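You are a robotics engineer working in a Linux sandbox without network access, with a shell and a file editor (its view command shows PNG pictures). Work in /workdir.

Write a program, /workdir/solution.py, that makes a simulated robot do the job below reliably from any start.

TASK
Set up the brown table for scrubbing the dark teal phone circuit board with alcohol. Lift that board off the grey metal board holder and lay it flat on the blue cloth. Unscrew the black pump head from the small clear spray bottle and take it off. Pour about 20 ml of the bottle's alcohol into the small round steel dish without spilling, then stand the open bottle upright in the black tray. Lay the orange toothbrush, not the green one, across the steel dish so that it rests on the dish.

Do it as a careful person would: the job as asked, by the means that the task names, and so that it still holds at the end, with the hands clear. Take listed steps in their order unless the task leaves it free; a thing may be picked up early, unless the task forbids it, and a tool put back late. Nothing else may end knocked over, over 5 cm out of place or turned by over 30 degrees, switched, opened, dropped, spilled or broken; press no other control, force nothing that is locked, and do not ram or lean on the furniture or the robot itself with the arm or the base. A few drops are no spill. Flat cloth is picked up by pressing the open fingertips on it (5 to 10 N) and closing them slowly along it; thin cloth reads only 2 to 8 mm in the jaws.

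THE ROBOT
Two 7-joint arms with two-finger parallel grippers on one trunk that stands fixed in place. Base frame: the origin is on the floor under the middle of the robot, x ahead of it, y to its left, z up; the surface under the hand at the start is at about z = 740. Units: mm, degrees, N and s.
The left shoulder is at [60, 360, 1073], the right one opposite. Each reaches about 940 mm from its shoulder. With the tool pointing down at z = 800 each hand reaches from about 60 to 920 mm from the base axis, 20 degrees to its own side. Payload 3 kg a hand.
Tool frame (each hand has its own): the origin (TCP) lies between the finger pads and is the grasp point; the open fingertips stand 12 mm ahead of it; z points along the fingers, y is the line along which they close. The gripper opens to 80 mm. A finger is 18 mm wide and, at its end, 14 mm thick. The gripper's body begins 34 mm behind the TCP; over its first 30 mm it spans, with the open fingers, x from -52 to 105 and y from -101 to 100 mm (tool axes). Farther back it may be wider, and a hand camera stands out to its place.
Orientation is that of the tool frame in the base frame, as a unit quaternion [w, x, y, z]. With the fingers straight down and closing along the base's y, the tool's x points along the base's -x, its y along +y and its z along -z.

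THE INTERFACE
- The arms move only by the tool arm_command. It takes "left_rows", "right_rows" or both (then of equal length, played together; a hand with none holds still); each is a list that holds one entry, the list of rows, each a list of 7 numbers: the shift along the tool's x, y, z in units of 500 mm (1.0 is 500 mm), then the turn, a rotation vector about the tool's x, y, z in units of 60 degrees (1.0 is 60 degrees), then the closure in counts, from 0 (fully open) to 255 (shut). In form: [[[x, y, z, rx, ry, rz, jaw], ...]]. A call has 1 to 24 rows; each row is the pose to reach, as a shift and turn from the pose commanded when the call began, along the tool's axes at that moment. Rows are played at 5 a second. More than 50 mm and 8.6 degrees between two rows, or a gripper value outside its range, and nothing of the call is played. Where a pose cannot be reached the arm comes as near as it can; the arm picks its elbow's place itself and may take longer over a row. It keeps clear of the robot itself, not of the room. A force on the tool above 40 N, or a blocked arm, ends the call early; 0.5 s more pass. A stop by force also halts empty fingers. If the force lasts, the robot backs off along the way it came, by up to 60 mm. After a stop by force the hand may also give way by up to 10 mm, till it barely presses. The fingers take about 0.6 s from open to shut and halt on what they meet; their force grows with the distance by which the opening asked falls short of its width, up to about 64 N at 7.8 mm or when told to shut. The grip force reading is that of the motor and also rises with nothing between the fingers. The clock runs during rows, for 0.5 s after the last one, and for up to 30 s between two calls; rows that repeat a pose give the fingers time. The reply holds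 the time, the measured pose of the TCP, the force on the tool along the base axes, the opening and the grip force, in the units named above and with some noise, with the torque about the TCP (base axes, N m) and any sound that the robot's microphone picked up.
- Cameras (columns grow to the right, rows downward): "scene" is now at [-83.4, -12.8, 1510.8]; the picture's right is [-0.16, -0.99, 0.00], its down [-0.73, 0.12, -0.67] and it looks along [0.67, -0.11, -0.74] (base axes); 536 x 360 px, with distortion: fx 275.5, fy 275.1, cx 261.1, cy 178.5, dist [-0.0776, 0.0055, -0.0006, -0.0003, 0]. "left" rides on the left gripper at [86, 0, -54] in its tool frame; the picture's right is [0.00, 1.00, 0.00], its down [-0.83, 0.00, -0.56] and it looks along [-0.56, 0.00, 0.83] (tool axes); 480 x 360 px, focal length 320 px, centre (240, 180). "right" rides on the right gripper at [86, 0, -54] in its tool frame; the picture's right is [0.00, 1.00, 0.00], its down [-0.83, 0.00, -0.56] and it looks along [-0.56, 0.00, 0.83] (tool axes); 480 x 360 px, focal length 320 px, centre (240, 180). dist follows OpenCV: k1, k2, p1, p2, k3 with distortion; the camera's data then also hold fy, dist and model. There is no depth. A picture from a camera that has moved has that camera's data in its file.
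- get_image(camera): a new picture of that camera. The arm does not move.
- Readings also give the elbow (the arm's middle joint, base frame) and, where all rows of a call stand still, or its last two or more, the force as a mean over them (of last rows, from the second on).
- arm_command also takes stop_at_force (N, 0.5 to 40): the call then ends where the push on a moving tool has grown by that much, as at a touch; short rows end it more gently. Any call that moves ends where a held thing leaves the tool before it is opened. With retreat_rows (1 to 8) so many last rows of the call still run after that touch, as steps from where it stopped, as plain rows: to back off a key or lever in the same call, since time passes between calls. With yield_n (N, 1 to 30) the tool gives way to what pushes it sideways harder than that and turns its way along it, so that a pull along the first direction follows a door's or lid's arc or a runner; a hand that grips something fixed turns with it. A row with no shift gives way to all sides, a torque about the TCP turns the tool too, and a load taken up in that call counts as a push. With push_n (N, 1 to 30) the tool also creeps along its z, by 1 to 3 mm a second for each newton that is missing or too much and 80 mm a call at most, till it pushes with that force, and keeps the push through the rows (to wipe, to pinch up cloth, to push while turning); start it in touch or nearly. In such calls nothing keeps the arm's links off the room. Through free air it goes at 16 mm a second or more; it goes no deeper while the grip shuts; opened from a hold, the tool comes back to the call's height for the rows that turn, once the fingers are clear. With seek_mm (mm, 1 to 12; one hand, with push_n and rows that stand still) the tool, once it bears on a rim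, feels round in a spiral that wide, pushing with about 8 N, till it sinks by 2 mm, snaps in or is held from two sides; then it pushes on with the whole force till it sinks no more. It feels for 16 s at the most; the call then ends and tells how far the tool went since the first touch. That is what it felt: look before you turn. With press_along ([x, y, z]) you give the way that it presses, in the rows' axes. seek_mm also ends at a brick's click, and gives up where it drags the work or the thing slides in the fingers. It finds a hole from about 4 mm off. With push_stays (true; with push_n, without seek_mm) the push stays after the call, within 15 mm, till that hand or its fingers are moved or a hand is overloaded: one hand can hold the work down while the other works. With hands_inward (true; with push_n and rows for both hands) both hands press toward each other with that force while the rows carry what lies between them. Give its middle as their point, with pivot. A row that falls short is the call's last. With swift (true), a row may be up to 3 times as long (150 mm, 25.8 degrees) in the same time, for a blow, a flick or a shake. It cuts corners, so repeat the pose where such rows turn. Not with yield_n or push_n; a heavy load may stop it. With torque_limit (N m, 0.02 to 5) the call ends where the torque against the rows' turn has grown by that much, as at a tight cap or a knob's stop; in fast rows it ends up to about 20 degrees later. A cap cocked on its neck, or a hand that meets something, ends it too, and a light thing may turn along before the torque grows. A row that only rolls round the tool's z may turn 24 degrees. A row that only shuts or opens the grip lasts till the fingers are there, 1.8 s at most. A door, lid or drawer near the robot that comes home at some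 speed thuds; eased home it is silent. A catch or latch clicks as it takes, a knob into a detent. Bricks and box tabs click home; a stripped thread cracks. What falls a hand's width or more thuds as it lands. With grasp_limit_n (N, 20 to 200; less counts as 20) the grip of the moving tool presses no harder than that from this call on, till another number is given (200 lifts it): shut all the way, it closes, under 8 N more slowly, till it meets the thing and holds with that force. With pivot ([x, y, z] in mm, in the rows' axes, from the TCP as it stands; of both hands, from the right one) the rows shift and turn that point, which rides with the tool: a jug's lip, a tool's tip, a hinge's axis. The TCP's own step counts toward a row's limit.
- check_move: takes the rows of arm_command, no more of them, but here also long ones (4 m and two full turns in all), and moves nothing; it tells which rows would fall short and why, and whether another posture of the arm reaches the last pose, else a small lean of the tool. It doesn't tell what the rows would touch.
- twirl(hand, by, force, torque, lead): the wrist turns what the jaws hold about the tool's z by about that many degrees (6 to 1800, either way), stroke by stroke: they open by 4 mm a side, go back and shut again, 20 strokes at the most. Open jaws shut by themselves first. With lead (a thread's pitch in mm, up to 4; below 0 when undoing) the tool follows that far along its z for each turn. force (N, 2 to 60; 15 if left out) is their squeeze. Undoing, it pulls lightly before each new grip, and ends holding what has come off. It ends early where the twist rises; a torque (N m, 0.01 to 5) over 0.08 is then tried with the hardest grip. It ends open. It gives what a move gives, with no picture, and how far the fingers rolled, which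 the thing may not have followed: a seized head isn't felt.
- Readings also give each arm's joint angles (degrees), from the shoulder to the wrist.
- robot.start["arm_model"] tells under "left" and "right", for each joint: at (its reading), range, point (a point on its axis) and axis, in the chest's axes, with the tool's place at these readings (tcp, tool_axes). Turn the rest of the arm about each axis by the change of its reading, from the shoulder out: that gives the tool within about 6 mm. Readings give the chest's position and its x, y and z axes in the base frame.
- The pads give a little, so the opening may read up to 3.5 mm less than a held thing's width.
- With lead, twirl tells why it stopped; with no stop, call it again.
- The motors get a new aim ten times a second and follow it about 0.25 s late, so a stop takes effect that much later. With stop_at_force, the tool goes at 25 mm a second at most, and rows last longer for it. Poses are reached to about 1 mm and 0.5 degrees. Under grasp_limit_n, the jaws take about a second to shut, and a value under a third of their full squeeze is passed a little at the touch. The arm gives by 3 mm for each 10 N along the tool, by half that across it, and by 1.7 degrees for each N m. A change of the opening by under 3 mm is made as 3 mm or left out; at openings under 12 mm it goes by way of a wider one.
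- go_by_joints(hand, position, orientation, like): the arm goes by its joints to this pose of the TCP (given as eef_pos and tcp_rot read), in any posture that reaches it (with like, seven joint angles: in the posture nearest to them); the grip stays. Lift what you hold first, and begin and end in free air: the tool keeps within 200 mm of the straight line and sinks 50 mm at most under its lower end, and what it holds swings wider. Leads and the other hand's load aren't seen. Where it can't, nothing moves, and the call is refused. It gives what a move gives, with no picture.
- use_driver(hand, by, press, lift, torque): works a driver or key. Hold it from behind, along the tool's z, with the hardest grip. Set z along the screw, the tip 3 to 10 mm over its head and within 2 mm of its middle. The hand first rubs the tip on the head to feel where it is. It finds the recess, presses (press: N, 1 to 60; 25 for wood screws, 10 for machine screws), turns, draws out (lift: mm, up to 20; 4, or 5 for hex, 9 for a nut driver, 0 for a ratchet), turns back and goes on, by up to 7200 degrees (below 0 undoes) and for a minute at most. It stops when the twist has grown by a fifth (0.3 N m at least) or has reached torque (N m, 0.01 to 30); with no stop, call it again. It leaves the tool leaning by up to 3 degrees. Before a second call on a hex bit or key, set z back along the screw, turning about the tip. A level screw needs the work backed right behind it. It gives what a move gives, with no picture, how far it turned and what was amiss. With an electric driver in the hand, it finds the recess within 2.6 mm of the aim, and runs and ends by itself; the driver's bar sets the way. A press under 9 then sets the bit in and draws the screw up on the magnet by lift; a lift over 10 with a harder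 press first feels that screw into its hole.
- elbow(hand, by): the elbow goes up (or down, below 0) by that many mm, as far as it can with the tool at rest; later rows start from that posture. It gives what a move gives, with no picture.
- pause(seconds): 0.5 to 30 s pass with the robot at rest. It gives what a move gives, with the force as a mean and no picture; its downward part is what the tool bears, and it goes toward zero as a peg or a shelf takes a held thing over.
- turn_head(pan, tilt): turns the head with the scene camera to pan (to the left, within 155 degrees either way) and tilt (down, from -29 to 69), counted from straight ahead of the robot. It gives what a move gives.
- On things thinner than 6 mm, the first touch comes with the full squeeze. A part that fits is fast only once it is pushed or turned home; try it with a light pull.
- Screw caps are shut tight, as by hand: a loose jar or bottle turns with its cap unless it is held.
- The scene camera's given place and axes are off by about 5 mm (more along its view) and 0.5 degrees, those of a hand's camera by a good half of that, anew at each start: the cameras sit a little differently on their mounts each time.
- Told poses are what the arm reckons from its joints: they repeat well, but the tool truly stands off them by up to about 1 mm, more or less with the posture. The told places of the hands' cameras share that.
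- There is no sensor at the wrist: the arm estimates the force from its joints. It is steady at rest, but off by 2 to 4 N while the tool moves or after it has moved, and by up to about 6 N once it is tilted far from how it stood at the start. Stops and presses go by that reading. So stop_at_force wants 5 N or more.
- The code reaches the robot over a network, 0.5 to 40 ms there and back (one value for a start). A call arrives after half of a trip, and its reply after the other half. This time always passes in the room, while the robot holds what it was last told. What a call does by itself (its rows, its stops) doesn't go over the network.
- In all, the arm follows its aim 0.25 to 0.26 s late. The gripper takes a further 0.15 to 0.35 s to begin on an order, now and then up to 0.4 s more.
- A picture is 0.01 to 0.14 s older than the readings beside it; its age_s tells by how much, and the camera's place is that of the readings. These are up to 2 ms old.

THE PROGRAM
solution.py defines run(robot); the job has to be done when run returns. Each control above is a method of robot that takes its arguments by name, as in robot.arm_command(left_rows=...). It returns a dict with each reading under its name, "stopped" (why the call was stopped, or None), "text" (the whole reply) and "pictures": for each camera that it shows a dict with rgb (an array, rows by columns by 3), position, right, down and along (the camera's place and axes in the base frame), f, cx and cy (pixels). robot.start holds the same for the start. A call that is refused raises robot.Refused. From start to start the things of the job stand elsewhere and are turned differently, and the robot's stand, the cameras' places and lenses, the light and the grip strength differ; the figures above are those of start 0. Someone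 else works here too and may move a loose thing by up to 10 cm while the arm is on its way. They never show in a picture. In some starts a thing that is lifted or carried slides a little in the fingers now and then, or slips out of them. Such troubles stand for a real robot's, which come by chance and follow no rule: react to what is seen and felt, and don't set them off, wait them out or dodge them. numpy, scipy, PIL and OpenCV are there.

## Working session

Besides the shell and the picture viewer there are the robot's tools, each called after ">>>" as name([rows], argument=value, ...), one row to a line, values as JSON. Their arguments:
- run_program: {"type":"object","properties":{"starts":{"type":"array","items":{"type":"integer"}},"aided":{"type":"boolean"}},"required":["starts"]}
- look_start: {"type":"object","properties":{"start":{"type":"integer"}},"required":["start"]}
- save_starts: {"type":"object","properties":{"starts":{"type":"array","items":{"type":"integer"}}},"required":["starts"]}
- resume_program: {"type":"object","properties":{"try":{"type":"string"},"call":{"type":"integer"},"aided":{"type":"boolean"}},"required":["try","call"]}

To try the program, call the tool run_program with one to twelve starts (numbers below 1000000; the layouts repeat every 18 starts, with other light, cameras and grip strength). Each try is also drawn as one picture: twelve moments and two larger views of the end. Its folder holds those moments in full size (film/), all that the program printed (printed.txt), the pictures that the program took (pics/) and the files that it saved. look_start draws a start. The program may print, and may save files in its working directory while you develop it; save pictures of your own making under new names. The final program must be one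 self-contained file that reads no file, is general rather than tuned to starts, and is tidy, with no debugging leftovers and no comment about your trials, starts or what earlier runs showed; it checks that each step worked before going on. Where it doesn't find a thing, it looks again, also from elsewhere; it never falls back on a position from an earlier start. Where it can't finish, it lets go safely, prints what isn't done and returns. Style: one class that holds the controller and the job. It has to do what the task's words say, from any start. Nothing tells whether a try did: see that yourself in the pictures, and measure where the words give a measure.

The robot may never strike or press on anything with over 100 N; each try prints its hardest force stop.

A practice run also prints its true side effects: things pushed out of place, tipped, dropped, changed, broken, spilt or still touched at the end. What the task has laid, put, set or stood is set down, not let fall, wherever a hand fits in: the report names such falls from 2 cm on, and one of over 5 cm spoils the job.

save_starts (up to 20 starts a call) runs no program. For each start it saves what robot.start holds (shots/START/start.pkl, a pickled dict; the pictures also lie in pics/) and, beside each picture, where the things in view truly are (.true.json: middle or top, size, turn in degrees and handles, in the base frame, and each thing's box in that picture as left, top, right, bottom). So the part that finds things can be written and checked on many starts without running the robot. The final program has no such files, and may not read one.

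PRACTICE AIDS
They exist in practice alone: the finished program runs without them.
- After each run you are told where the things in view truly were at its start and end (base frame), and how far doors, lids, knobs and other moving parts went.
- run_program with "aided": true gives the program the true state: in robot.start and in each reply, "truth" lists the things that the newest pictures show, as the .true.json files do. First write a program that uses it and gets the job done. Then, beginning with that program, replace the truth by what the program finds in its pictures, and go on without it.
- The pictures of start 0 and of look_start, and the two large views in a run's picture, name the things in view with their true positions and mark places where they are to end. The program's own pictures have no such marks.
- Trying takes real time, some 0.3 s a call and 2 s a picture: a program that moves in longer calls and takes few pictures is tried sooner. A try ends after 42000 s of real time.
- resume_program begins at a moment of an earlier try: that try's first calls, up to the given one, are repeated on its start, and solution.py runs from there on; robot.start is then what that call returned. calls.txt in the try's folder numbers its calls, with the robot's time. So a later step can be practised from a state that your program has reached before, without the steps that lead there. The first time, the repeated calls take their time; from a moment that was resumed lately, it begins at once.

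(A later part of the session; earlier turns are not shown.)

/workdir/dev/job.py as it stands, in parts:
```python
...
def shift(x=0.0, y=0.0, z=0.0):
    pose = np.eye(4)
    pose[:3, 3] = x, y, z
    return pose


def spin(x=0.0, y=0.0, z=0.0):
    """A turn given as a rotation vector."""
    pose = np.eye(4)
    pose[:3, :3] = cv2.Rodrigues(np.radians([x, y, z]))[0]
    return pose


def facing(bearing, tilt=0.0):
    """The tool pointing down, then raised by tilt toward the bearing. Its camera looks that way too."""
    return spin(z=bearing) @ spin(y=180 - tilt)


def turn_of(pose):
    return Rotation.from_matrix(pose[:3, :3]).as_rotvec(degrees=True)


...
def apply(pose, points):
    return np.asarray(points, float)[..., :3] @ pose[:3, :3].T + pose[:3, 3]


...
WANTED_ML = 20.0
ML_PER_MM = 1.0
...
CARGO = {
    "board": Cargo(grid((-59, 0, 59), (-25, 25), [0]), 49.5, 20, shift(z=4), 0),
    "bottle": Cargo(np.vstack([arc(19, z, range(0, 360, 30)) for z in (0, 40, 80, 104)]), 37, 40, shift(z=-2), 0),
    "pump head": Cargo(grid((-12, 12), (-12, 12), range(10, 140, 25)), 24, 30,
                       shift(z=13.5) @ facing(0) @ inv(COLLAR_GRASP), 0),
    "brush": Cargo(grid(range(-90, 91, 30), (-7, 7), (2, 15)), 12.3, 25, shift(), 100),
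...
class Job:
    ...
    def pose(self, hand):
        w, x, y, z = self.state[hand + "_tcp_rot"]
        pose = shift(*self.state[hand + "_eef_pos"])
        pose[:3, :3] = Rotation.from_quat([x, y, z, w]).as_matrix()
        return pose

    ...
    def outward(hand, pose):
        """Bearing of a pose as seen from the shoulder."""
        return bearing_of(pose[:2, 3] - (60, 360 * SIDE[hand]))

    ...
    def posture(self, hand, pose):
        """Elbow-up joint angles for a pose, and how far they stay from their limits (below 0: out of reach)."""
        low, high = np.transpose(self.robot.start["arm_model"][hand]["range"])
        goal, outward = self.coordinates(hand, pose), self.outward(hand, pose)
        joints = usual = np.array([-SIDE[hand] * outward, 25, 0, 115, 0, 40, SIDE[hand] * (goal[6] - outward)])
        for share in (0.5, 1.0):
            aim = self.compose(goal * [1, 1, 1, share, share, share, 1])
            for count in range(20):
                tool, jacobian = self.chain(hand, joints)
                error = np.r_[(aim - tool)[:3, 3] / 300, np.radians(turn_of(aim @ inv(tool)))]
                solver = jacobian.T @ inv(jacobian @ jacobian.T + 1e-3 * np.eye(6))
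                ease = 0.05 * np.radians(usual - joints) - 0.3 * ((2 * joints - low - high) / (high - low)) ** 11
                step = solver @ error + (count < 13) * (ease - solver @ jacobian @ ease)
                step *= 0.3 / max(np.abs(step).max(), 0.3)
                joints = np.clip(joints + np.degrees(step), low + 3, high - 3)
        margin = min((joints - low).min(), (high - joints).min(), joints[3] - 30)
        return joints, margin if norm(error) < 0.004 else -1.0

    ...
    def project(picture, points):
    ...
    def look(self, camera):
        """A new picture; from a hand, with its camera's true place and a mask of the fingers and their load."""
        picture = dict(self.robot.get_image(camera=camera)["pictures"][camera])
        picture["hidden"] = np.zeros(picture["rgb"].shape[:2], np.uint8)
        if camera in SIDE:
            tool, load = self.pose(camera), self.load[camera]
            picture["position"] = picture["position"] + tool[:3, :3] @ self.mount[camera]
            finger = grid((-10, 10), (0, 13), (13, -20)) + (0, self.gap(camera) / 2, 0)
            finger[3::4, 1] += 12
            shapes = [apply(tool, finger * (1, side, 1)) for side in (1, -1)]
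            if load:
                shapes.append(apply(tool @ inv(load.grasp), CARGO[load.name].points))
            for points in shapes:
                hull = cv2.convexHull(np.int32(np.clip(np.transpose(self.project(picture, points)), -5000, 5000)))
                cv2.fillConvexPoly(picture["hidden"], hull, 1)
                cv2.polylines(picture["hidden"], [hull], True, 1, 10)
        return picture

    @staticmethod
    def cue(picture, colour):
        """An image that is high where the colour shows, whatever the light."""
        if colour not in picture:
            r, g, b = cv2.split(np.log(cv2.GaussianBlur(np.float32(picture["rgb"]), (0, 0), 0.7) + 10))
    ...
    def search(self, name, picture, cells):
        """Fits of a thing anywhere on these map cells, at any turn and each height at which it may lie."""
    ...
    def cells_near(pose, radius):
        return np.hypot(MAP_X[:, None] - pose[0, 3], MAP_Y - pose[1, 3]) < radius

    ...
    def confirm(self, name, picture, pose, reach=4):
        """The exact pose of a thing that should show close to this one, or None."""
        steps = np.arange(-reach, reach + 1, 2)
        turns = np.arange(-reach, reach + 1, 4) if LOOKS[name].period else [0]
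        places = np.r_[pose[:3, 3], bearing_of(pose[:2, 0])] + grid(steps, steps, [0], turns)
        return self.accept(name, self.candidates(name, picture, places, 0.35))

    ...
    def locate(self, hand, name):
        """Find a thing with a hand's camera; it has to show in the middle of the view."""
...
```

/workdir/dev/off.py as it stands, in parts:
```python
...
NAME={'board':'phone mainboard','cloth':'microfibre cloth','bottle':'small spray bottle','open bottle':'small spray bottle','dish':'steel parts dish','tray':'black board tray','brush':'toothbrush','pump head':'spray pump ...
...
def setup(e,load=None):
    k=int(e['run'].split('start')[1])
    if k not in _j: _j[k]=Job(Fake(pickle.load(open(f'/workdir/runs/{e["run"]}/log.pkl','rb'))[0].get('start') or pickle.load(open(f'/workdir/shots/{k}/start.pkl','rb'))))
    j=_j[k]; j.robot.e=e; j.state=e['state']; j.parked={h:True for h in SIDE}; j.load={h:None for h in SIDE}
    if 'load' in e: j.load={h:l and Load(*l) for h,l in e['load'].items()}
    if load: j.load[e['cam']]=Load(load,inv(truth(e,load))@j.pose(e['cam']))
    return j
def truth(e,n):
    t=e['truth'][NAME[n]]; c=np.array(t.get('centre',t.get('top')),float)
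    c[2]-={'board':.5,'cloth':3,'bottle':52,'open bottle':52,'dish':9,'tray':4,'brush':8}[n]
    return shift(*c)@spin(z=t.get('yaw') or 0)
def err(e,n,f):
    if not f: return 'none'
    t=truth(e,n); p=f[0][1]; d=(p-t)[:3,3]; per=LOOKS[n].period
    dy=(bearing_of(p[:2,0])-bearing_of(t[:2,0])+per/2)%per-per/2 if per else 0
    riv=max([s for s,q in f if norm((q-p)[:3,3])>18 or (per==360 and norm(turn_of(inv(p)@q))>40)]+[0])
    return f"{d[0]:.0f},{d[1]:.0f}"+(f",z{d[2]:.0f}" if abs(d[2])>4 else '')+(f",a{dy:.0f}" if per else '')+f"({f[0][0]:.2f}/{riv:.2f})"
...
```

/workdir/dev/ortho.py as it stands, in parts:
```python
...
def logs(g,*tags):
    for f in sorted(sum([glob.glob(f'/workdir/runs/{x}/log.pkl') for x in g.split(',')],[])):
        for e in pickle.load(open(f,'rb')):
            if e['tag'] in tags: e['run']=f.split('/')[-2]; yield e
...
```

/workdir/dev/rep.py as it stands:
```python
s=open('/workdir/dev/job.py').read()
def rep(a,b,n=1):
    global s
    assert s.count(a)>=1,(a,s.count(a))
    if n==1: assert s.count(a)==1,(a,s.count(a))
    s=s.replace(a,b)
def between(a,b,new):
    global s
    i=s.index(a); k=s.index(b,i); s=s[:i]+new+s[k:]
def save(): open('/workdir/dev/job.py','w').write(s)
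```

```bash
cd /workdir && sed -n 420,911p dev/job.py
```

```text
                values = score(trials, max(2.6 * size, 1.7 * pixel))
                best = trials[values.argmax()]
            fits.append((values.max(), shift(*best[:3]) @ spin(z=best[3])))
        return sorted(fits, key=lambda fit: -fit[0])

    def search(self, name, picture, cells):
        """Fits of a thing anywhere on these map cells, at any turn and each height at which it may lie."""
        look, outline = LOOKS[name], LOOKS[name].traits[0]
        if outline.spread >= 3:
            cells = cells & (MAP_X % (2 * CELL) == 0)[:, None] & (MAP_Y % (2 * CELL) == 0)
        places = []
        for height in look.heights:
            points = grid(MAP_X, MAP_Y, [TABLE + height]).reshape(*cells.shape, 3)
            likely = cells
            if look.period == 360:
                image = self.cue(picture, outline.cue)
                lit = self.sample(picture, image, points + 4 * UP) > np.nanmedian(image) + 0.5 * outline.contrast
                likely = cells & (cv2.dilate(np.uint8(lit), np.ones((9, 9))) > 0)
            places += [np.insert(points[likely], 3, yaw, axis=1) for yaw in range(0, max(look.period, 1), 6)]
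        places = np.vstack(places)
        return self.candidates(name, picture, places, 0.65) if len(places) else []

    @staticmethod
    def cells_near(pose, radius):
        return np.hypot(MAP_X[:, None] - pose[0, 3], MAP_Y - pose[1, 3]) < radius

    @staticmethod
    def accept(name, fits):
        return fits[0][1] if fits and fits[0][0] > LOOKS[name].least else None

    def confirm(self, name, picture, pose, reach=4):
        """The exact pose of a thing that should show close to this one, or None."""
        steps = np.arange(-reach, reach + 1, 2)
        turns = np.arange(-reach, reach + 1, 4) if LOOKS[name].period else [0]
        places = np.r_[pose[:3, 3], bearing_of(pose[:2, 0])] + grid(steps, steps, [0], turns)
        return self.accept(name, self.candidates(name, picture, places, 0.35))

    # ---- The table

    def survey(self):
        """Clear the head camera's view, and map where the table is bare, cluttered or built up."""
        for hand in SIDE:
            self.park(hand)
        if self.overview is None:
            self.state = self.robot.turn_head(pan=-3, tilt=50)
        self.overview = self.look("scene")
        points = grid(MAP_X, MAP_Y, [TABLE]).reshape(len(MAP_X), -1, 3)
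        colours = self.sample(self.overview, np.float32(self.overview["rgb"]), points)
        r, g, b = cv2.split(np.log(cv2.GaussianBlur(colours, (0, 0), 0.8) + 10))
        middle = self.cells_near(shift(650), 280)
        brown = np.all([np.abs(value - np.nanmedian(value[middle])) < limit
                        for value, limit in ((r - b, 0.16), (r - g, 0.09), (g, 0.45))], axis=0)
        labels = cv2.connectedComponents(np.uint8(self.opened(brown, 8)))[1]
        self.bare = labels == np.bincount(labels[middle & (labels > 0)], minlength=1).argmax()
        self.top = np.maximum.accumulate(~self.opened(~self.bare, 55), axis=0)
        built = self.top & ~self.bare
        for name in ("cloth", "tray"):
            for _, pose in self.search(name, self.overview, built)[:1]:
                built &= ~self.footprint(apply(pose, LOOKS[name].traits[0].marks), 15)
        self.tall = built & (distance_transform_edt(~self.opened(built, 68), CELL) < 30)
        self.top &= ~self.tall

    @staticmethod
    def opened(cells, radius):
        """The part of a region into which a disc of this radius fits."""
        core = distance_transform_edt(cells, CELL) > radius
        return distance_transform_edt(~core, CELL) <= radius if core.any() else core

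    @staticmethod
    def footprint(points, margin):
        cells = np.zeros((len(MAP_X), len(MAP_Y)), np.uint8)
        hull = cv2.convexHull(np.int32((points[:, 1::-1] - (MAP_Y[0], MAP_X[0])) / CELL + 0.5))
        cv2.fillConvexPoly(cells, hull, 1)
        cv2.polylines(cells, [hull], True, 1, max(1, 2 * margin // CELL))
        return cells > 0

    def choose(self, hand, options, target=None):
        """Of options (cost, tool poses), a cheap one that is well in reach and leaves room round hand and load.

        The target, a name and pose, is what the hand goes to, and so no obstacle.
        """
        clutter = ~self.bare
        if target:
            clutter &= ~self.footprint(apply(target[1], LOOKS[target[0]].traits[0].marks), 22)
        relief = [(TABLE + height, distance_transform_edt(~cells, CELL))
                  for height, cells in ((CLUTTER_HEIGHT, clutter), (APPLIANCE_HEIGHT, self.tall)) if cells.any()]
        spheres, load = HAND, self.load[hand]
        if load:
            spheres = np.vstack([HAND, np.insert(apply(inv(load.grasp), CARGO[load.name].points), 3, 0, axis=1)])

        def room(pose):
            x, y, z = apply(pose, spheres).T
            cell = tuple(np.clip(np.searchsorted(axis, at), 0, len(axis) - 1) for axis, at in ((MAP_X, x), (MAP_Y, y)))
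            return min((np.hypot(away[cell], np.maximum(z - top, 0)) - spheres[:, 3]).clip(None, 45).min()
                       for top, away in relief)

        for _, poses in sorted(options, key=lambda option: option[0] - min(map(room, option[1]))):
            if all(self.posture(hand, pose)[1] > 8 for pose in poses):
                return poses
        return None

    def aim(self, hand, pose):
        """Turn a hand's camera on a place; a loaded hand keeps its tilt. False if that is out of reach."""
        tool = self.pose(hand)
        tilts = [np.degrees(np.arccos(np.clip(-tool[2, 2], -1, 1)))] if self.load[hand] else (0, 15, 30)
        sight = shift(*-SIGHT) @ shift(y=CARGO[self.load[hand].name].aside if self.load[hand] else 0)
        views = [(abs(turn) + 3 * tilt, [shift(*pose[:3, 3]) @ facing(heading_of(tool) + turn, tilt) @ sight])
                 for turn in range(-180, 180, 30) for tilt in tilts]
        view = self.choose(hand, views)
        if view:
            self.travel(hand, view[0])
        return bool(view)

    def guesses(self, name):
        """Where to look for a thing: where it was, where the head camera suggests, and then all over the table."""
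        if name in self.known:
            yield self.known[name]
        cells = self.top & ~self.opened(self.bare, 24) if LOOKS[name].period else self.top
        yield from (pose for _, pose in self.search(name, self.overview, cells)[:3])
        yield from (shift(x, y, TABLE) for x in (450, 640, 830) for y in (-440, -220, 0, 220, 400))

    def locate(self, hand, name):
        """Find a thing with a hand's camera; it has to show in the middle of the view."""
        for guess in self.guesses(name):
            for _ in range(2):
                if not self.aim(hand, guess):
                    break
                seen = self.accept(name, self.search(name, self.look(hand), self.cells_near(guess, 150)))
                if seen is None:
                    break
                if norm((seen - guess)[:2, 3]) < 30:
                    self.known[name] = seen
                    return seen
                guess = seen
        raise RuntimeError(f"the {name} was not found")

    def approach(self, hand, name, options, heights):
        """Come down over a thing in stages, looking at each, and begin anew if it has been moved.

        The options (cost, tool pose) are given in the thing's frame. Gives the chosen tool pose in the base frame.
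        """
        for _ in range(4):
            pose = self.locate(hand, name)
            goals = [(cost + norm(turn_of(inv(self.pose(hand)) @ pose @ goal)) / 30, [pose @ goal])
                     for cost, goal in options]
            chosen = self.choose(hand, goals, (name, pose))
            if not chosen:
                raise RuntimeError(f"the {name} is out of reach")
            goal = inv(pose) @ chosen[0]
            for height in heights:
                self.travel(hand, shift(z=height) @ pose @ goal)
                pose = self.confirm(name, self.look(hand), pose)
                if pose is None:
                    break
                self.known[name] = pose
            else:
                self.travel(hand, shift(z=14) @ pose @ goal)
                return pose @ goal
        raise RuntimeError(f"the {name} is not where it was seen")

    def pick(self, hand, name, grasps, opening, heights, width=None):
        self.set_jaws(hand, opening)
        pose = self.approach(hand, name, grasps, heights)
        if self.lower(hand, pose) > 6:
            raise RuntimeError(f"something is in the way at the {name}")
        self.grip(hand, name, inv(self.known[name]) @ self.pose(hand), width)
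        self.move(hand, shift(z=25) @ self.pose(hand), step=6)

    def set_down(self, hand, pose):
        """Lower the load till it rests, let go and draw back. Gives the pose in which it was left."""
        load = self.load[hand]
        if self.lower(hand, pose) > 20:
            raise RuntimeError(f"something is in the way under the {load.name}")
        left = self.pose(hand) @ inv(load.grasp)
        self.release(hand, self.gap(hand) + 16)
        self.move(hand, self.pose(hand) @ shift(z=-60), step=12)
        self.bare &= ~self.footprint(apply(left, CARGO[load.name].points), 8)
        return left

    def put_aside(self, hand):
        """Set a hand's load down on a free part of the table."""
        load = self.load[hand]
        rest = CARGO[load.name].rest @ load.grasp
        rest = spin(z=-heading_of(rest)) @ rest
        spots = [(np.hypot(x - 580, y - 170) / 40 + abs(turn) / 30,
                  [shift(x, SIDE[hand] * y, TABLE) @ spin(z=-SIDE[hand] * turn) @ rest])
                 for x, y, turn in grid(range(440, 740, 20), range(40, 420, 20), range(-30, 91, 30))]
        spot = self.choose(hand, spots)
        if not spot:
            raise RuntimeError(f"there is no free place for the {load.name}")
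        self.travel(hand, shift(z=20) @ spot[0])
        self.set_down(hand, spot[0])

    # ---- The bottle between the hands

    def read_level(self, expected, highest):
        """Bring the right hand's bottle to the station and measure how high the alcohol stands in it."""
        self.travel("right", STATION @ self.load["right"].grasp)
        if self.parked["left"]:
            self.travel("left", STANDBY["left"])
        levels = []
        for offset in (0, -6, 4, -10, -3):
            self.move("left", STATION @ shift(-150, 0, np.clip(expected, 24, 48) + offset + 51) @ facing(0, 62))
            self.wait(1)
            picture = self.look("left")
            foot = self.find_foot(picture)
            level = None if foot is None else self.find_surface(picture, foot, highest)
            if level is None:
                continue
            for other in levels:
                if abs(level - other) < 1.6:
                    self.load["right"] = Load("bottle", inv(foot) @ self.pose("right"))
                    return (level + other) / 2
            levels.append(level)
            expected = level
        raise RuntimeError("the alcohol's level can't be read")

    def thin_lines(self, picture, pose, heights, way):
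        """How strongly a thin dark (way 1) or bright (way -1) line runs across the bottle at each height."""
        points = apply(pose, grid([0], np.arange(-12, 12.1, 0.5), heights)).reshape(-1, len(heights), 3)
        line, above, below = (way * np.median(self.sample(picture, self.cue(picture, "dark"), points + z * UP), axis=0)
                              for z in (0, 1.9, -1.9))
        return np.nan_to_num(line - np.maximum(above, below))

    def find_foot(self, picture):
        """The pose of the bottle that hangs at the station, by its dark flanks and the bright band of its bottom."""
        steps = np.arange(-20, 20, 0.25)
        places = np.insert(apply(STATION, grid([0], steps, [0])), 3, 0, axis=1)
        scores = self.match(picture, Trait(flanks(19, range(10, 56, 3), 1), "dark", 0.15, 1.2), places)
        axis = STATION @ shift(y=steps[scores.argmax()])
        band = self.thin_lines(picture, axis, steps + 1.5, -1)
        if scores.max() < 0.5 or band.max() < 0.03:
            return None
        lowest = steps[np.argmax(band > 0.5 * band.max())]
        return axis @ shift(z=steps[(band * (steps < lowest + 2)).argmax()])

    def find_surface(self, picture, foot, highest):
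        heights = np.arange(7, highest, 0.25)
        line = self.thin_lines(picture, foot, heights, 1)
        return heights[line.argmax()] if line.max() > 0.03 else None

    def pass_left(self):
        self.move("right", STATION @ self.load["right"].grasp, step=5)
        self.set_jaws("left", 64)
        self.move("left", STATION @ BODY_GRASP @ shift(z=-130))
        self.move("left", STATION @ BODY_GRASP, step=15)
        self.grip("left", "bottle", BODY_GRASP, force=60)
        self.release("right", self.gap("right") + 16)

    def pass_right(self):
        self.hold_upright()
        self.set_jaws("right", 56)
        self.travel("right", STANDBY["right"])
        self.move("right", shift(z=30) @ STATION @ SHOULDER_GRASP @ shift(z=-70))
        self.move("right", STATION @ SHOULDER_GRASP, step=10)
        self.grip("right", "bottle", SHOULDER_GRASP)
        self.release("left", 64)
        self.move("left", STATION @ BODY_GRASP @ shift(z=-140), step=15)

    def hold_upright(self):
        """Bring the left hand's bottle to the station. Low over the table it has to lean, to keep the wrist up."""
        home = STATION @ self.load["left"].grasp
        if self.pose("left")[2, 2] < -0.3:
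            self.rise("left", home[2, 3])
            self.move("left", home @ spin(y=45), step=20, turn=4)
        self.move("left", home, step=20, turn=4)

    def unscrew(self):
        """Undo the pump head and leave it loose on the neck. False if it is off already."""
        grasp = STATION @ HEAD_GRASP
        if norm((self.pose("right") - grasp)[:3, 3]) > 30:
            self.set_jaws("right", 44)
            self.travel("right", STANDBY["right"])
            self.travel("right", shift(z=70) @ grasp)
            if self.confirm("bottle", self.look("right"), STATION @ shift(z=2), reach=8) is None:
                return False
        self.move("right", grasp, step=10)
        self.jaws["right"] = 255.0
        for _ in range(3):
            self.state = self.robot.twirl(hand="right", by=-720, force=40, lead=-3, torque=1.5)
            if "come off" in self.state["text"]:
                lift = self.pose("right")[2, 3] - grasp[2, 3]
                self.move("right", shift(z=min(5 - lift, 0)) @ self.pose("right"), step=1, stop_at_force=5)
                self.release("right", 44)
                return True
        raise RuntimeError("the pump head does not come off its thread")

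    def draw_head(self):
        """Take the loose pump head from the side, so that it can be laid flat, and draw its tube out."""
        grasp = STATION @ COLLAR_GRASP
        self.rise("right", 1040)
        self.move("right", shift(STATION[0, 3], STATION[1, 3] - 200, 1030) @ facing(-60))
        self.move("right", grasp @ shift(z=-150))
        self.move("right", grasp, step=15)
        self.grip("right", "pump head", COLLAR_GRASP)
        if self.move("right", shift(z=15) @ grasp, step=4, stop_at_force=15):
            self.release("right", 44)
            raise RuntimeError("the pump head is still caught on its thread")
        self.move("right", shift(z=115) @ grasp, step=15)
        self.move("right", shift(z=115) @ grasp @ shift(z=-120), step=20)

    def pouring(self, spot, tip):
        """Tool pose that holds the bottle's lip as low over the dish as its rim allows; the spot's x is the way."""
        height = np.interp(tip, (70, 83, 106), (47.5, 25, 20.5))
        return spot @ shift(-28, 0, height) @ spin(y=tip) @ shift(-9, 0, -104) @ self.load["left"].grasp

    def tip_bottle(self):
        """Tip the bottle over the dish once, as far as leaves in it what has to stay."""
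        tip = 90 + (36.8 + 0.42 * (self.level - 50) - self.full_level + (WANTED_ML + 0.5) / ML_PER_MM) / 2.05
        if self.pose("left")[2, 2] > -0.3:
            self.move("left", self.pose("left") @ spin(y=55), turn=4)
        for _ in range(4):
            dish = self.locate("left", "dish")
            ways = [(abs(way + 100) / 20, [self.pouring(dish @ spin(z=way), angle) for angle in (70, tip)])
                    for way in range(-180, 31, 15)]
            chosen = self.choose("left", ways, ("dish", dish))
            if not chosen:
                raise RuntimeError("the dish is out of reach")
            way = spin(z=heading_of(chosen[0]))
            self.move("left", dish @ way @ facing(0, 35) @ shift(28, 0, -160), step=20, turn=4)
            dish = self.confirm("dish", self.look("left"), dish)
            if dish is None:
                continue
            self.move("left", shift(z=40) @ self.pouring(dish @ way, 70) @ spin(y=-8), step=15, turn=3)
            self.move("left", self.pouring(dish @ way, 70), step=10, turn=2)
            if self.has_moved("dish", dish):
                self.rise("left", 890)
                continue
            self.level = None
            try:
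                self.play("left", [self.pouring(dish @ way, a) for a in [*np.arange(tip, 70, -4)[::-1], tip, tip]])
            finally:
                if self.load["left"]:
                    reached = 90 + np.degrees(np.arcsin(self.pose("left")[2, 0]))
                    self.play("left", [self.pouring(dish @ way, a) for a in [*np.arange(reached - 6, 70, -6), 70]])
            self.wait(2)
            self.move("left", shift(z=90) @ self.pose("left") @ spin(y=-20), step=15, turn=4)
            return
        raise RuntimeError("the dish is not where it was seen")

    def has_moved(self, name, pose):
        """Whether the head camera shows a thing near this pose, but no longer at it."""
        picture = self.look("scene")
        if self.confirm(name, picture, pose, reach=16) is not None:
            return False
        return self.accept(name, self.search(name, picture, self.cells_near(pose, 130) & self.bare)) is not None

    # ---- The steps

    def board_is_laid(self):
        board, cloth = self.locate("left", "board"), self.locate("left", "cloth")
        return board[2, 3] < TABLE + 12 and np.abs(apply(inv(cloth) @ board, CARGO["board"].points)).max() < 100

    def lay_board(self):
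        if not self.load["left"]:
            self.survey()
            if "board" in self.known and self.board_is_laid():
                return
            grasps = [(0, shift(-5, 0, -3) @ facing(turn, 15) @ shift(z=-12)) for turn in (0, 180)]
            self.pick("left", "board", grasps, 64, (50,))
        places = [(np.hypot(x, y) / 2, shift(x, y, 8) @ spin(z=turn) @ self.load["left"].grasp)
                  for x, y, turn in grid(range(-24, 25, 12), range(-24, 25, 12), range(0, 360, 30))]
        self.known["board"] = self.set_down("left", self.approach("left", "cloth", places, (90,)))
        if not self.board_is_laid():
            raise RuntimeError("the board does not lie on the cloth")

    def open_bottle(self):
        if not self.load["left"]:
            if not self.load["right"]:
                self.survey()
                self.pick("right", "bottle", [(0, spin(z=-100) @ HEAD_GRASP)], 60, (60, 20), width=24)
                self.load["right"] = Load("bottle", HEAD_GRASP)
            self.full_level = self.level = self.read_level(48, 76)
            self.pass_left()
        if not self.load["right"]:
            self.hold_upright()
            if self.unscrew():
                self.draw_head()
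        if self.load["right"]:
            self.move("left", shift(-20, 260, 30) @ STATION @ self.load["left"].grasp, step=20)
            self.put_aside("right")
        self.park("right")

    def poured(self):
        return (self.full_level - self.level) * ML_PER_MM

    def pour(self):
        for _ in range(3):
            if not self.load["left"] and not self.load["right"]:
                raise RuntimeError("the bottle is no longer held")
            if self.level is None:
                if self.load["left"]:
                    self.pass_right()
                self.level = self.read_level(self.full_level - WANTED_ML / ML_PER_MM, min(self.full_level + 3, 59))
            if self.poured() > 0.85 * WANTED_ML:
                return
            if not self.load["left"]:
                self.pass_left()
                self.move("right", self.pose("right") @ shift(z=-70), step=12)
                self.park("right")
            self.tip_bottle()
        raise RuntimeError("too little alcohol has run out")

    def stand_bottle(self):
        if self.load["right"]:
            self.park("left")
            places = [(np.hypot(x, y) / 6, shift(x, y, 1) @ spin(z=turn) @ self.load["right"].grasp)
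                      for x, y, turn in grid((-28, 0, 28), (-45, -22, 0, 22, 45), range(0, 360, 30))]
            self.set_down("right", self.approach("right", "tray", places, (40,)))
        else:
            self.locate("right", "tray")
        floor = self.footprint(apply(self.known["tray"], grid((-55, 55), (-75, 75), [0])), 0)
        bottle = self.accept("open bottle", self.search("open bottle", self.look("right"), floor))
        if bottle is None:
            raise RuntimeError("the bottle is not seen standing in the tray")
        self.known["open bottle"] = bottle

    def brush_is_laid(self):
        brush, dish = self.locate("right", "brush"), self.locate("right", "dish")
        return np.all(np.abs((shift(x=12) @ inv(brush) @ dish)[:2, 3]) < (32, 22))

    def lay_brush(self):
        if not self.load["right"]:
            self.survey()
            self.tall |= self.cells_near(self.known["open bottle"], 22)
            if "brush" in self.known and self.brush_is_laid():
                return
            dish = shift(z=26) @ self.known["dish"]
            tilt = 0 if self.posture("right", dish @ facing(self.outward("right", dish)))[1] > 15 else 20
            grasps = [(abs(x + 12) / 3, shift(x, 0, 1.5) @ facing(turn, tilt) @ shift(z=-12 - tilt / 6))
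                      for x in (-27, -12, 3) for turn in (0, 180)]
            self.pick("right", "brush", grasps, 34, (65, 16))
        across = shift(z=12.5) @ spin(y=-6) @ shift(x=12) @ self.load["right"].grasp
        places = [(0, spin(z=turn) @ across) for turn in range(0, 360, 15)]
        self.known["brush"] = self.set_down("right", self.approach("right", "dish", places, ()))
        if not self.brush_is_laid():
            raise RuntimeError("the toothbrush does not lie across the dish")

    # ---- The job

    def recover(self):
        """After a trouble, take empty hands out of the way and lift those that hold something."""
        for hand in ("right", "left"):
            if not self.load[hand] and not self.parked[hand]:
                if self.jaws[hand] == 255:
                    self.release(hand, self.gap(hand) + 16)
                tool = self.pose(hand)
                if tool[2, 3] < 990:
                    self.move(hand, tool @ shift(z=-60 if tool[2, 2] < -0.7 else -140), step=12)
                self.park(hand)
        for hand in SIDE:
            if self.load[hand]:
                self.rise(hand, 885)

    def let_go(self):
        if self.load["right"]:
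            self.put_aside("right")
        if self.load["left"] and self.load["left"].name == "bottle":
            self.park("right")
            self.pass_right()
            self.park("left")
            self.put_aside("right")
        if self.load["left"]:
            self.put_aside("left")

    def attempt(self, action, tries):
        for _ in range(tries):
            try:
                action()
                return True
            except (RuntimeError, self.robot.Refused) as trouble:
                print(f"Trouble: {trouble}.")
            if action != self.recover:
                self.attempt(self.recover, 2)
        return False

    def run(self):
        steps = [(self.lay_board, "laying the board on the cloth"), (self.open_bottle, "taking the pump head off"),
                 (self.pour, "pouring the alcohol"), (self.stand_bottle, "standing the bottle in the tray"),
                 (self.lay_brush, "laying the toothbrush across the dish")]
        while steps and self.attempt(steps[0][0], 4):
            steps.pop(0)
        self.attempt(self.let_go, 3)
        self.attempt(self.recover, 2)
        if steps:
            print("Not done: " + "; ".join(text for _, text in steps) + ".")
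        else:
            print(f"Done; about {self.poured():.0f} ml are in the dish.")


def run(robot):
    Job(robot).run()
```

```bash
cd /workdir && cat dev/off.py; ls runs/020_start9 runs/020_start9/film; tail -30 runs/020_start9/trace.txt
```

```text
exec(open('/workdir/dev/ortho.py').read())
import importlib,sys,time
sys.path.insert(0,'/workdir/dev')
import job as J
from job import *
NAME={'board':'phone mainboard','cloth':'microfibre cloth','bottle':'small spray bottle','open bottle':'small spray bottle','dish':'steel parts dish','tray':'black board tray','brush':'toothbrush','pump head':'spray pump head'}
class Fake:
    def __init__(s,start): s.start=start
    def get_image(s,camera): return {'pictures':{camera:s.e['pic']}}
    def turn_head(s,**k): return s.e['state']
_j={}
def setup(e,load=None):
    k=int(e['run'].split('start')[1])
    if k not in _j: _j[k]=Job(Fake(pickle.load(open(f'/workdir/runs/{e["run"]}/log.pkl','rb'))[0].get('start') or pickle.load(open(f'/workdir/shots/{k}/start.pkl','rb'))))
    j=_j[k]; j.robot.e=e; j.state=e['state']; j.parked={h:True for h in SIDE}; j.load={h:None for h in SIDE}
    if 'load' in e: j.load={h:l and Load(*l) for h,l in e['load'].items()}
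    if load: j.load[e['cam']]=Load(load,inv(truth(e,load))@j.pose(e['cam']))
    return j
def truth(e,n):
    t=e['truth'][NAME[n]]; c=np.array(t.get('centre',t.get('top')),float)
    c[2]-={'board':.5,'cloth':3,'bottle':52,'open bottle':52,'dish':9,'tray':4,'brush':8}[n]
    return shift(*c)@spin(z=t.get('yaw') or 0)
def err(e,n,f):
    if not f: return 'none'
    t=truth(e,n); p=f[0][1]; d=(p-t)[:3,3]; per=LOOKS[n].period
    dy=(bearing_of(p[:2,0])-bearing_of(t[:2,0])+per/2)%per-per/2 if per else 0
    riv=max([s for s,q in f if norm((q-p)[:3,3])>18 or (per==360 and norm(turn_of(inv(p)@q))>40)]+[0])
    return f"{d[0]:.0f},{d[1]:.0f}"+(f",z{d[2]:.0f}" if abs(d[2])>4 else '')+(f",a{dy:.0f}" if per else '')+f"({f[0][0]:.2f}/{riv:.2f})"
def ev(n,runs,*tags,load=None):
    for tag in tags:
        out=[];t0=time.time()
        for e in logs(runs,tag):
            j=setup(e,load); p=j.look(e['cam']); out.append(err(e,n,j.search(n,p,j.cells_near(truth(e,n),150))))
        print(n,tag,' '.join(out),f'{(time.time()-t0)/max(len(out),1):.1f}s')
def neg(n,runs,skip=()):
    out=[]
    for f in sorted(sum([glob.glob(f'/workdir/runs/{x}/log.pkl') for x in runs.split(',')],[])):
        for e in pickle.load(open(f,'rb')):
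            e['run']=f.split('/')[-2]
            if e['cam']=='scene' or NAME[n] not in e['truth']: continue
            j=setup(e); T=j.pose(e['cam'])
            if not 870<T[2,3]<1010 or T[2,2]>-.75: continue
            p=j.look(e['cam']); c=np.array(p['position'])+np.array(p['along'])*(p['position'][2]-TABLE)/-p['along'][2]
            cells=j.cells_near(shift(*c),150)&~j.cells_near(truth(e,n),dict(cloth=230,tray=220,brush=190,board=130).get(n,90))
            if cells.any():
                ft=j.search(n,p,cells)
                if ft: out.append((round(float(ft[0][0]),2),e['run'][-1]+e['tag']))
    print('NEG',n,len(out),sorted(out)[::-1][:6])
def conf(n,runs,*tags,load=None,off=(0,0)):
    for tag in tags:
        out=[]
        for e in logs(runs,tag):
            held=load and norm(truth(e,load)[:3,3]-e['state'][e['cam']+'_eef_pos'])<90 and e['state'][e['cam']+'_finger_gap']>4
            j=setup(e,load if held else None); p=j.look(e['cam']); j.accept=lambda n,f:f
            out.append(err(e,n,j.confirm(n,p,shift(*off)@truth(e,n)))); del j.accept
        print('conf',n,tag,off,' '.join(out))
runs/020_start9:
calls.txt
film
film.png
log.pkl
pics
printed.txt
solution.py
states.pkl
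trace.txt

runs/020_start9/film:
00_0s.png
01_17s.png
02_35s.png
03_53s.png
04_70s.png
05_131s.png
06_160s.png
07_198s.png
08_233s.png
09_280s.png
10_301s.png
11_345s.png
[295]     r travel [ 384 -314  962] e0.4/0.1 j[  23  -31  -18  165  -13   45 -192] g33.9 
[295] look 26 right locate:brush L[ 389  489 1099] R[ 384 -314  962]
[295]   brush #26 ok 0.88 at [ 333 -343  740] err [1, 1, 0]
[297]     r recover [ 384 -314 1022] e1.1/0.0 j[  24  -38  -16  160  -12   57 -191] g33.9 
[301] look 27 scene survey: L[ 389  489 1099] R[ 390 -490 1099]
[308]     r travel [ 383 -314  962] e0.5/0.4 j[  24  -31  -19  165  -14   45 -191] g33.9 
[308] look 28 right locate:brush L[ 389  489 1099] R[ 383 -313  962]
[308]   brush #28 ok 0.88 at [ 333 -343  740] err [1, 1, 0]
[311]     r travel [477  29 962] e0.8/0.1 j[  45   11   -2  120    0   47 -166] g33.9 
[312]     r travel [477  29 962] e0.9/0.0 j[  44   11   -2  121    0   47 -167] g33.9 
[312] look 29 right locate:dish L[ 389  489 1099] R[477  28 961]
[312]   dish #29 ok 0.87 at [426   0 740] err [0, 0, 0]
[316]     r travel [ 384 -314  961] e0.7/0.3 j[  24  -30  -18  165  -13   45 -192] g33.9 
[317]     r travel [ 384 -314  962] e0.8/0.5 j[  24  -31  -18  165  -13   44 -192] g33.9 
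[317] look 30 right locate:brush L[ 389  489 1099] R[ 384 -314  962]
[317]   brush #30 ok 0.88 at [ 333 -343  740] err [1, 1, 0]
[319]     r recover [ 384 -315 1022] e0.3/0.3 j[  24  -38  -16  160  -12   57 -192] g33.9 
[323] look 31 scene survey: L[ 389  489 1099] R[ 389 -489 1099]
[330]     r travel [ 384 -314  962] e1.2/0.5 j[  25  -31  -19  165  -14   45 -191] g33.9 
[330] look 32 right locate:brush L[ 389  489 1099] R[ 383 -314  963]
[330]   brush #32 ok 0.88 at [ 333 -342  740] err [1, 1, 0]
[333]     r travel [477  29 963] e2.5/0.4 j[  45   11   -2  120    0   48 -167] g33.9 
[334]     r travel [477  29 962] e0.2/0.2 j[  45   11   -2  121    0   47 -167] g33.9 
[334] look 33 right locate:dish L[ 389  489 1099] R[477  29 962]
[334]   dish #33 ok 0.86 at [427   0 740] err [0, 0, 0]
[338]     r travel [ 383 -313  962] e1.3/0.3 j[  24  -31  -19  166  -13   44 -192] g33.9 
[338]     r travel [ 383 -313  962] e1.1/0.3 j[  24  -31  -18  165  -13   45 -191] g33.9 
[338] look 34 right locate:brush L[ 389  489 1099] R[ 384 -313  962]
[338]   brush #34 ok 0.88 at [ 332 -343  740] err [0, 1, 0]
[340]     r recover [ 384 -313 1022] e0.6/0.2 j[  25  -38  -17  160  -12   57 -191] g33.9 
```

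View /workdir/runs/020_start8/film.png

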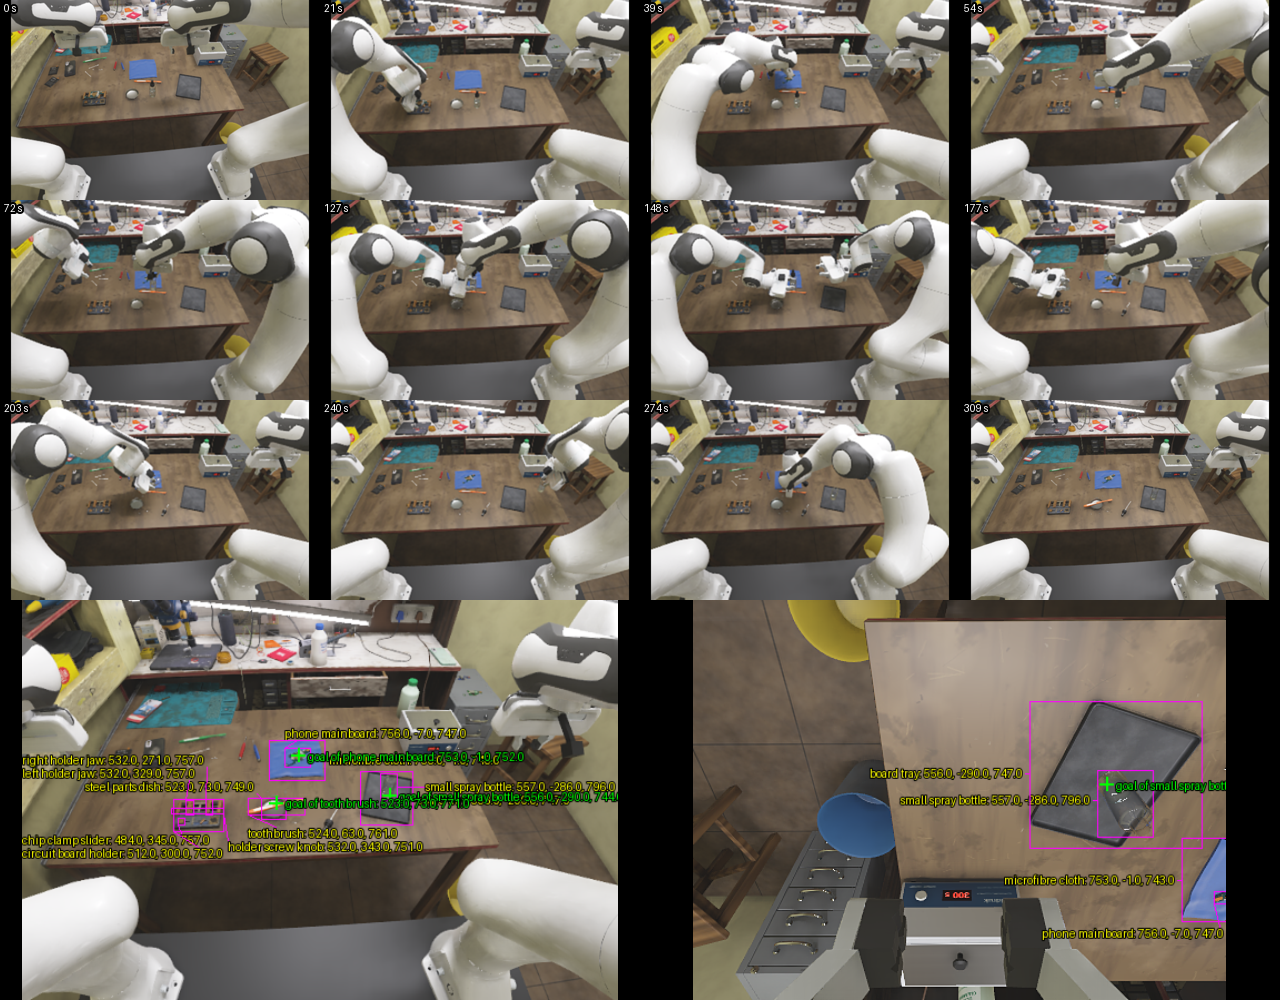

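```bash
cd /workdir && cat > /tmp/a.py <<'E'
exec(open('/workdir/dev/off.py').read())
e=logs('020_start9','locate:brush')[0]
j=setup(e)
print(j.robot.start['arm_model']['right']['range'])
b=truth(e,'brush')
for tilt in (-30,-20,-10,0,10,20,30):
  for turn in (0,180):
    out=[]
    for h in (0,65):
        p=shift(z=h)@b@shift(-12,0,1.5)@facing(turn,tilt)@shift(z=-12)
        q,m=j.posture('right',p); out.append((np.int_(q).tolist(),round(m,1)))
    print(tilt,turn,out)
import json,glob
for k in range(18):
    f=glob.glob(f'/workdir/shots/{k}/pics/*scene*.true.json')[0]
    t=json.load(open(f)); t=t if isinstance(t,list) else t.get('things',t)
    d={}
    for x in t:
        if x['name']=='toothbrush' and x['centre'][0]>780 and x['centre'][1]>200: continue
        d[x['name']]=x
    print(k,*[f"{n}:{np.int_(d[NAME[n]].get('centre',d[NAME[n]].get('top'))[:2]).tolist()},{d[NAME[n]].get('yaw')}" if NAME[n] in d else f'{n}:-' for n in ('brush','dish','bottle','tray','board','cloth')])
E
python3 /tmp/a.py
```

```text
Traceback (most recent call last):
  File "/tmp/a.py", line 2, in <module>
    e=logs('020_start9','locate:brush')[0]
      ~~~~~~~~~~~~~~~~~~~~~~~~~~~~~~~~~^^^
TypeError: 'generator' object is not subscriptable
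```

```bash
cd /workdir && sed -i "s/logs('020_start9','locate:brush')\[0\]/next(iter(logs('020_start9','locate:brush')))/" /tmp/a.py && python3 /tmp/a.py
```

```text
[[-164.0, 164.0], [-99.0, 99.0], [-164.0, 164.0], [6.0, 174.0], [-164.0, 164.0], [-33.0, 179.0], [-209.0, 119.0]]
-30 0 [([32, 17, -21, 161, -53, 25, -11], np.float64(12.5)), ([7, 0, 3, 166, -46, 38, -20], np.float64(7.8))]
-30 180 [([-83, 38, 56, 171, 20, -7, 53], -1.0), ([-3, -3, -2, 171, 77, 30, 24], -1.0)]
-20 0 [([51, 19, -42, 167, -37, 8, -28], np.float64(6.8)), ([1, -3, 2, 170, -44, 27, -28], np.float64(3.7))]
-20 180 [([-67, 29, 46, 171, 4, -12, 76], -1.0), ([3, -4, -1, 171, 73, 19, 36], -1.0)]
-10 0 [([40, 18, -31, 171, -6, -3, -58], -1.0), ([-3, -5, 1, 171, -36, 16, -41], -1.0)]
-10 180 [([-41, 20, 33, 171, 5, -13, 88], -1.0), ([9, -5, 0, 171, 56, 10, 58], -1.0)]
0 0 [([0, 16, 0, 171, 0, -9, -74], -1.0), ([0, -7, 0, 171, 0, 8, -74], -1.0)]
0 180 [([-6, 16, 13, 171, 22, -10, 89], -1.0), ([-9, -7, 14, 171, 12, 9, 97], -1.0)]
10 0 [([-37, 20, 25, 171, -6, -13, -81], -1.0), ([10, -5, -1, 171, 56, 10, -121], -1.0)]
10 180 [([41, 19, -20, 169, 37, -2, 89], np.float64(4.1)), ([-49, -11, 61, 171, 5, 13, 111], -1.0)]
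20 0 [([-66, 28, 44, 171, 0, -12, -99], -1.0), ([3, -4, 0, 171, 73, 19, -143], -1.0)]
20 180 [([73, 28, -42, 167, 38, 8, 97], np.float64(7.0)), ([-63, -17, 82, 171, 0, 20, 116], -1.0)]
30 0 [([-83, 38, 55, 171, 18, -7, -124], -1.0), ([-4, -3, -2, 171, 77, 30, -155], -1.0)]
30 180 [([90, 39, -50, 163, 40, 20, 103], np.float64(10.9)), ([-5, 0, 17, 166, -46, 38, 116], -1.0)]
0 brush:[438, -250],-76.0 dish:[447, 62],-167.0 bottle:[528, 0],-90.0 tray:[694, -191],-112.0 board:[549, 350],-90.0 cloth:[703, 48],None
1 brush:[702, -288],52.0 dish:[620, 79],16.0 bottle:[600, -129],-90.0 tray:[651, -495],29.0 board:[621, 221],-90.0 cloth:[803, -52],None
2 brush:[429, -263],-160.0 dish:[420, 161],-44.0 bottle:[584, -100],-90.0 tray:[896, -299],-174.0 board:[605, 250],-90.0 cloth:[753, -52],None
3 brush:[471, -257],-110.0 dish:[489, 145],89.0 bottle:[581, -50],-90.0 tray:[949, -224],64.0 board:[602, 300],-90.0 cloth:[753, -2],None
4 brush:[607, -413],-156.0 dish:[486, -112],62.0 bottle:[615, -100],-90.0 tray:[892, -281],29.0 board:[636, 250],-90.0 cloth:[803, -52],None
5 brush:[504, -201],-167.0 dish:[400, 93],84.0 bottle:[550, -61],-90.0 tray:[933, -184],-157.0 board:[571, 289],-90.0 cloth:[753, 48],None
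6 brush:[517, -180],102.0 dish:[516, 164],123.0 bottle:[504, -50],-90.0 tray:[842, -221],80.0 board:[525, 300],-90.0 cloth:[753, -2],None
7 brush:[595, -5],70.0 dish:[640, 247],52.0 bottle:[504, -50],-90.0 tray:[757, -193],-90.0 board:[525, 300],-90.0 cloth:[753, -2],None
8 brush:[621, -28],-100.0 dish:[523, 73],-29.0 bottle:[511, -50],-90.0 tray:[556, -290],-108.0 board:[532, 300],-90.0 cloth:[753, -2],None
9 brush:[333, -344],75.0 dish:[427, 0],-36.0 bottle:[500, -104],-90.0 tray:[511, -405],35.0 board:[521, 246],-90.0 cloth:[703, -2],None
10 brush:[560, -202],-41.0 dish:[394, -83],-3.0 bottle:[515, -50],-90.0 tray:[568, -417],-77.0 board:[536, 300],-90.0 cloth:[753, -2],None
11 brush:[520, -358],-74.0 dish:[414, 19],-23.0 bottle:[550, -114],-90.0 tray:[828, -214],169.0 board:[571, 236],-90.0 cloth:[753, -2],None
12 brush:[661, -187],-21.0 dish:[457, -22],136.0 bottle:[600, -55],-90.0 tray:[907, -223],-82.0 board:[621, 295],-90.0 cloth:[803, 48],None
13 brush:[503, -182],39.0 dish:[401, 56],45.0 bottle:[550, -44],-90.0 tray:[807, -162],-169.0 board:[571, 306],-90.0 cloth:[753, 48],None
14 brush:[661, -272],-106.0 dish:[401, 268],-106.0 bottle:[550, -50],-90.0 tray:[858, -182],22.0 board:[571, 300],-90.0 cloth:[753, 48],None
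15 brush:[415, -344],103.0 dish:[597, 16],-3.0 bottle:[550, -84],-90.0 tray:[572, -404],72.0 board:[571, 266],-90.0 cloth:[753, -2],None
16 brush:[541, -410],70.0 dish:[543, 105],89.0 bottle:[562, -100],-90.0 tray:[790, -279],29.0 board:[583, 250],-90.0 cloth:[803, -52],None
17 brush:[528, -170],177.0 dish:[616, -1],-60.0 bottle:[600, -97],-90.0 tray:[640, -360],-150.0 board:[621, 253],-90.0 cloth:[803, -2],None
```

```bash
cd /workdir && cat > /tmp/e.py <<'E'
exec(open('/workdir/dev/rep.py').read())
rep('''            tilt = 0 if self.posture("right", dish @ facing(self.outward("right", dish)))[1] > 15 else 20
            grasps = [(abs(x + 12) / 3, shift(x, 0, 1.5) @ facing(turn, tilt) @ shift(z=-12 - tilt / 6))
                      for x in (-27, -12, 3) for turn in (0, 180)]
''','''            tilts = [tilt for tilt in (0, 20, -20, -35)
                     if any(self.posture("right", dish @ facing(turn, tilt))[1] > 12 for turn in range(0, 360, 30))]
            grasps = [(abs(x + 12) / 3 + abs(tilt), shift(x, 0, 1.5) @ facing(turn, tilt) @ shift(z=-12 - abs(tilt) / 7))
                      for x in (-27, -12, 3) for turn in (0, 180) for tilt in tilts]
''')
rep('''            goals = [(cost + norm(turn_of(inv(self.pose(hand)) @ pose @ goal)) / 30, [pose @ goal])
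                     for cost, goal in options]
''','''            goals = [(cost + norm(turn_of(inv(self.pose(hand)) @ pose @ goal)) / 30,
                      [shift(z=height) @ pose @ goal for height in (0, *heights[:1])]) for cost, goal in options]
''')
rep('''        margin = min((joints - low).min(), (high - joints).min(), joints[3] - 30)
''','''        margin = min((joints - low).min(), (high - joints + (0, 0, 0, 4, 0, 0, 0)).min(), joints[3] - 30)
''')
rep("(WANTED_ML + 0.5) / ML_PER_MM","(WANTED_ML - 0.4) / ML_PER_MM")
rep('''            for points in shapes:
                hull = cv2.convexHull(np.int32(np.clip(np.transpose(self.project(picture, points)), -5000, 5000)))
                cv2.fillConvexPoly(picture["hidden"], hull, 1)
                cv2.polylines(picture["hidden"], [hull], True, 1, 10)
        return picture
''','''            for points in shapes:
                self.hide(picture, points)
        return picture

    def hide(self, picture, points):
        """Leave the part of a picture that these points span out of account."""
        hull = cv2.convexHull(np.int32(np.clip(np.transpose(self.project(picture, points)), -5000, 5000)))
        cv2.fillConvexPoly(picture["hidden"], hull, 1)
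        cv2.polylines(picture["hidden"], [hull], True, 1, 10)
''')
rep('''        brush, dish = self.locate("right", "brush"), self.locate("right", "dish")
        return np.all(np.abs((shift(x=12) @ inv(brush) @ dish)[:2, 3]) < (32, 22))
''','''        brush = self.locate("right", "brush")
        picture = self.look("right")
        self.hide(picture, apply(brush, CARGO["brush"].points))
        return self.confirm("dish", picture, brush @ shift(x=-12), reach=20) is not None
''')
save()
E
python3 /tmp/e.py && cat > /tmp/a.py <<'E'
exec(open('/workdir/dev/off.py').read())
e=next(iter(logs('020_start9','locate:brush')))
j=setup(e)
rng=np.random.default_rng(0)
import collections
def best(b):
    for tilt in (0,20,-20,-35):
        for x in (-12,-27,3):
          for turn in (0,180):
            g=b@shift(x,0,1.5)@facing(turn,tilt)@shift(z=-12)
            if all(j.posture('right',shift(z=h)@g)[1]>8 for h in (0,65)): return tilt
for x in (290,310,333,360,400):
    print(x,[[best(shift(x,y,740)@spin(z=yaw)) for yaw in (0,45,75,90,135)] for y in (-350,-250)])
for d in ((640,247),(700,300),(400,268),(350,-200)):
    print(d,[[round(max(j.posture("right", shift(*d,766) @ facing(turn, tilt))[1] for turn in range(0,360,30))) for tilt in (0,20,-20,-35)]])
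for e in logs('019_start8,020_start8,020_start10,020_start11','locate:brush'):
    if truth(e,'brush')[2,3]<745: continue
    j=setup(e); p=j.look('right'); f=j.search('brush',p,j.cells_near(truth(e,'brush'),150)); b=f[0][1]
    p=j.look('right'); j.hide(p,apply(b,CARGO['brush'].points)); j.accept=lambda n,f:f
    print(err(e,'brush',f),err(e,'dish',j.confirm('dish',p,b@shift(x=-12),reach=20))); del j.accept
E
python3 /tmp/a.py
```

```text
290 [[-35, -35, -35, None, -35], [20, 20, -20, -35, -35]]
310 [[20, 20, -35, -35, 20], [20, 20, -20, -20, 20]]
333 [[20, 20, -20, -35, 20], [20, 20, -20, -20, 20]]
360 [[20, 20, 20, 20, 0], [0, 0, 0, 0, 0]]
400 [[0, 0, 0, 0, 0], [0, 0, 0, 0, 0]]
(640, 247) [[-1, 2, 2, 29]]
(700, 300) [[-1, -1, -1, -1]]
(400, 268) [[46, 49, 49, 43]]
(350, -200) [[15, 25, 25, 36]]
-5,-5,z-13,a1(0.77/0.59) 3,5(0.62/0.49)
-4,-3,z-13,a1(0.74/0.54) 5,-3(0.54/0.40)
-2,7,z-13,a-0(0.74/0.58) -6,-6(0.74/0.00)
```

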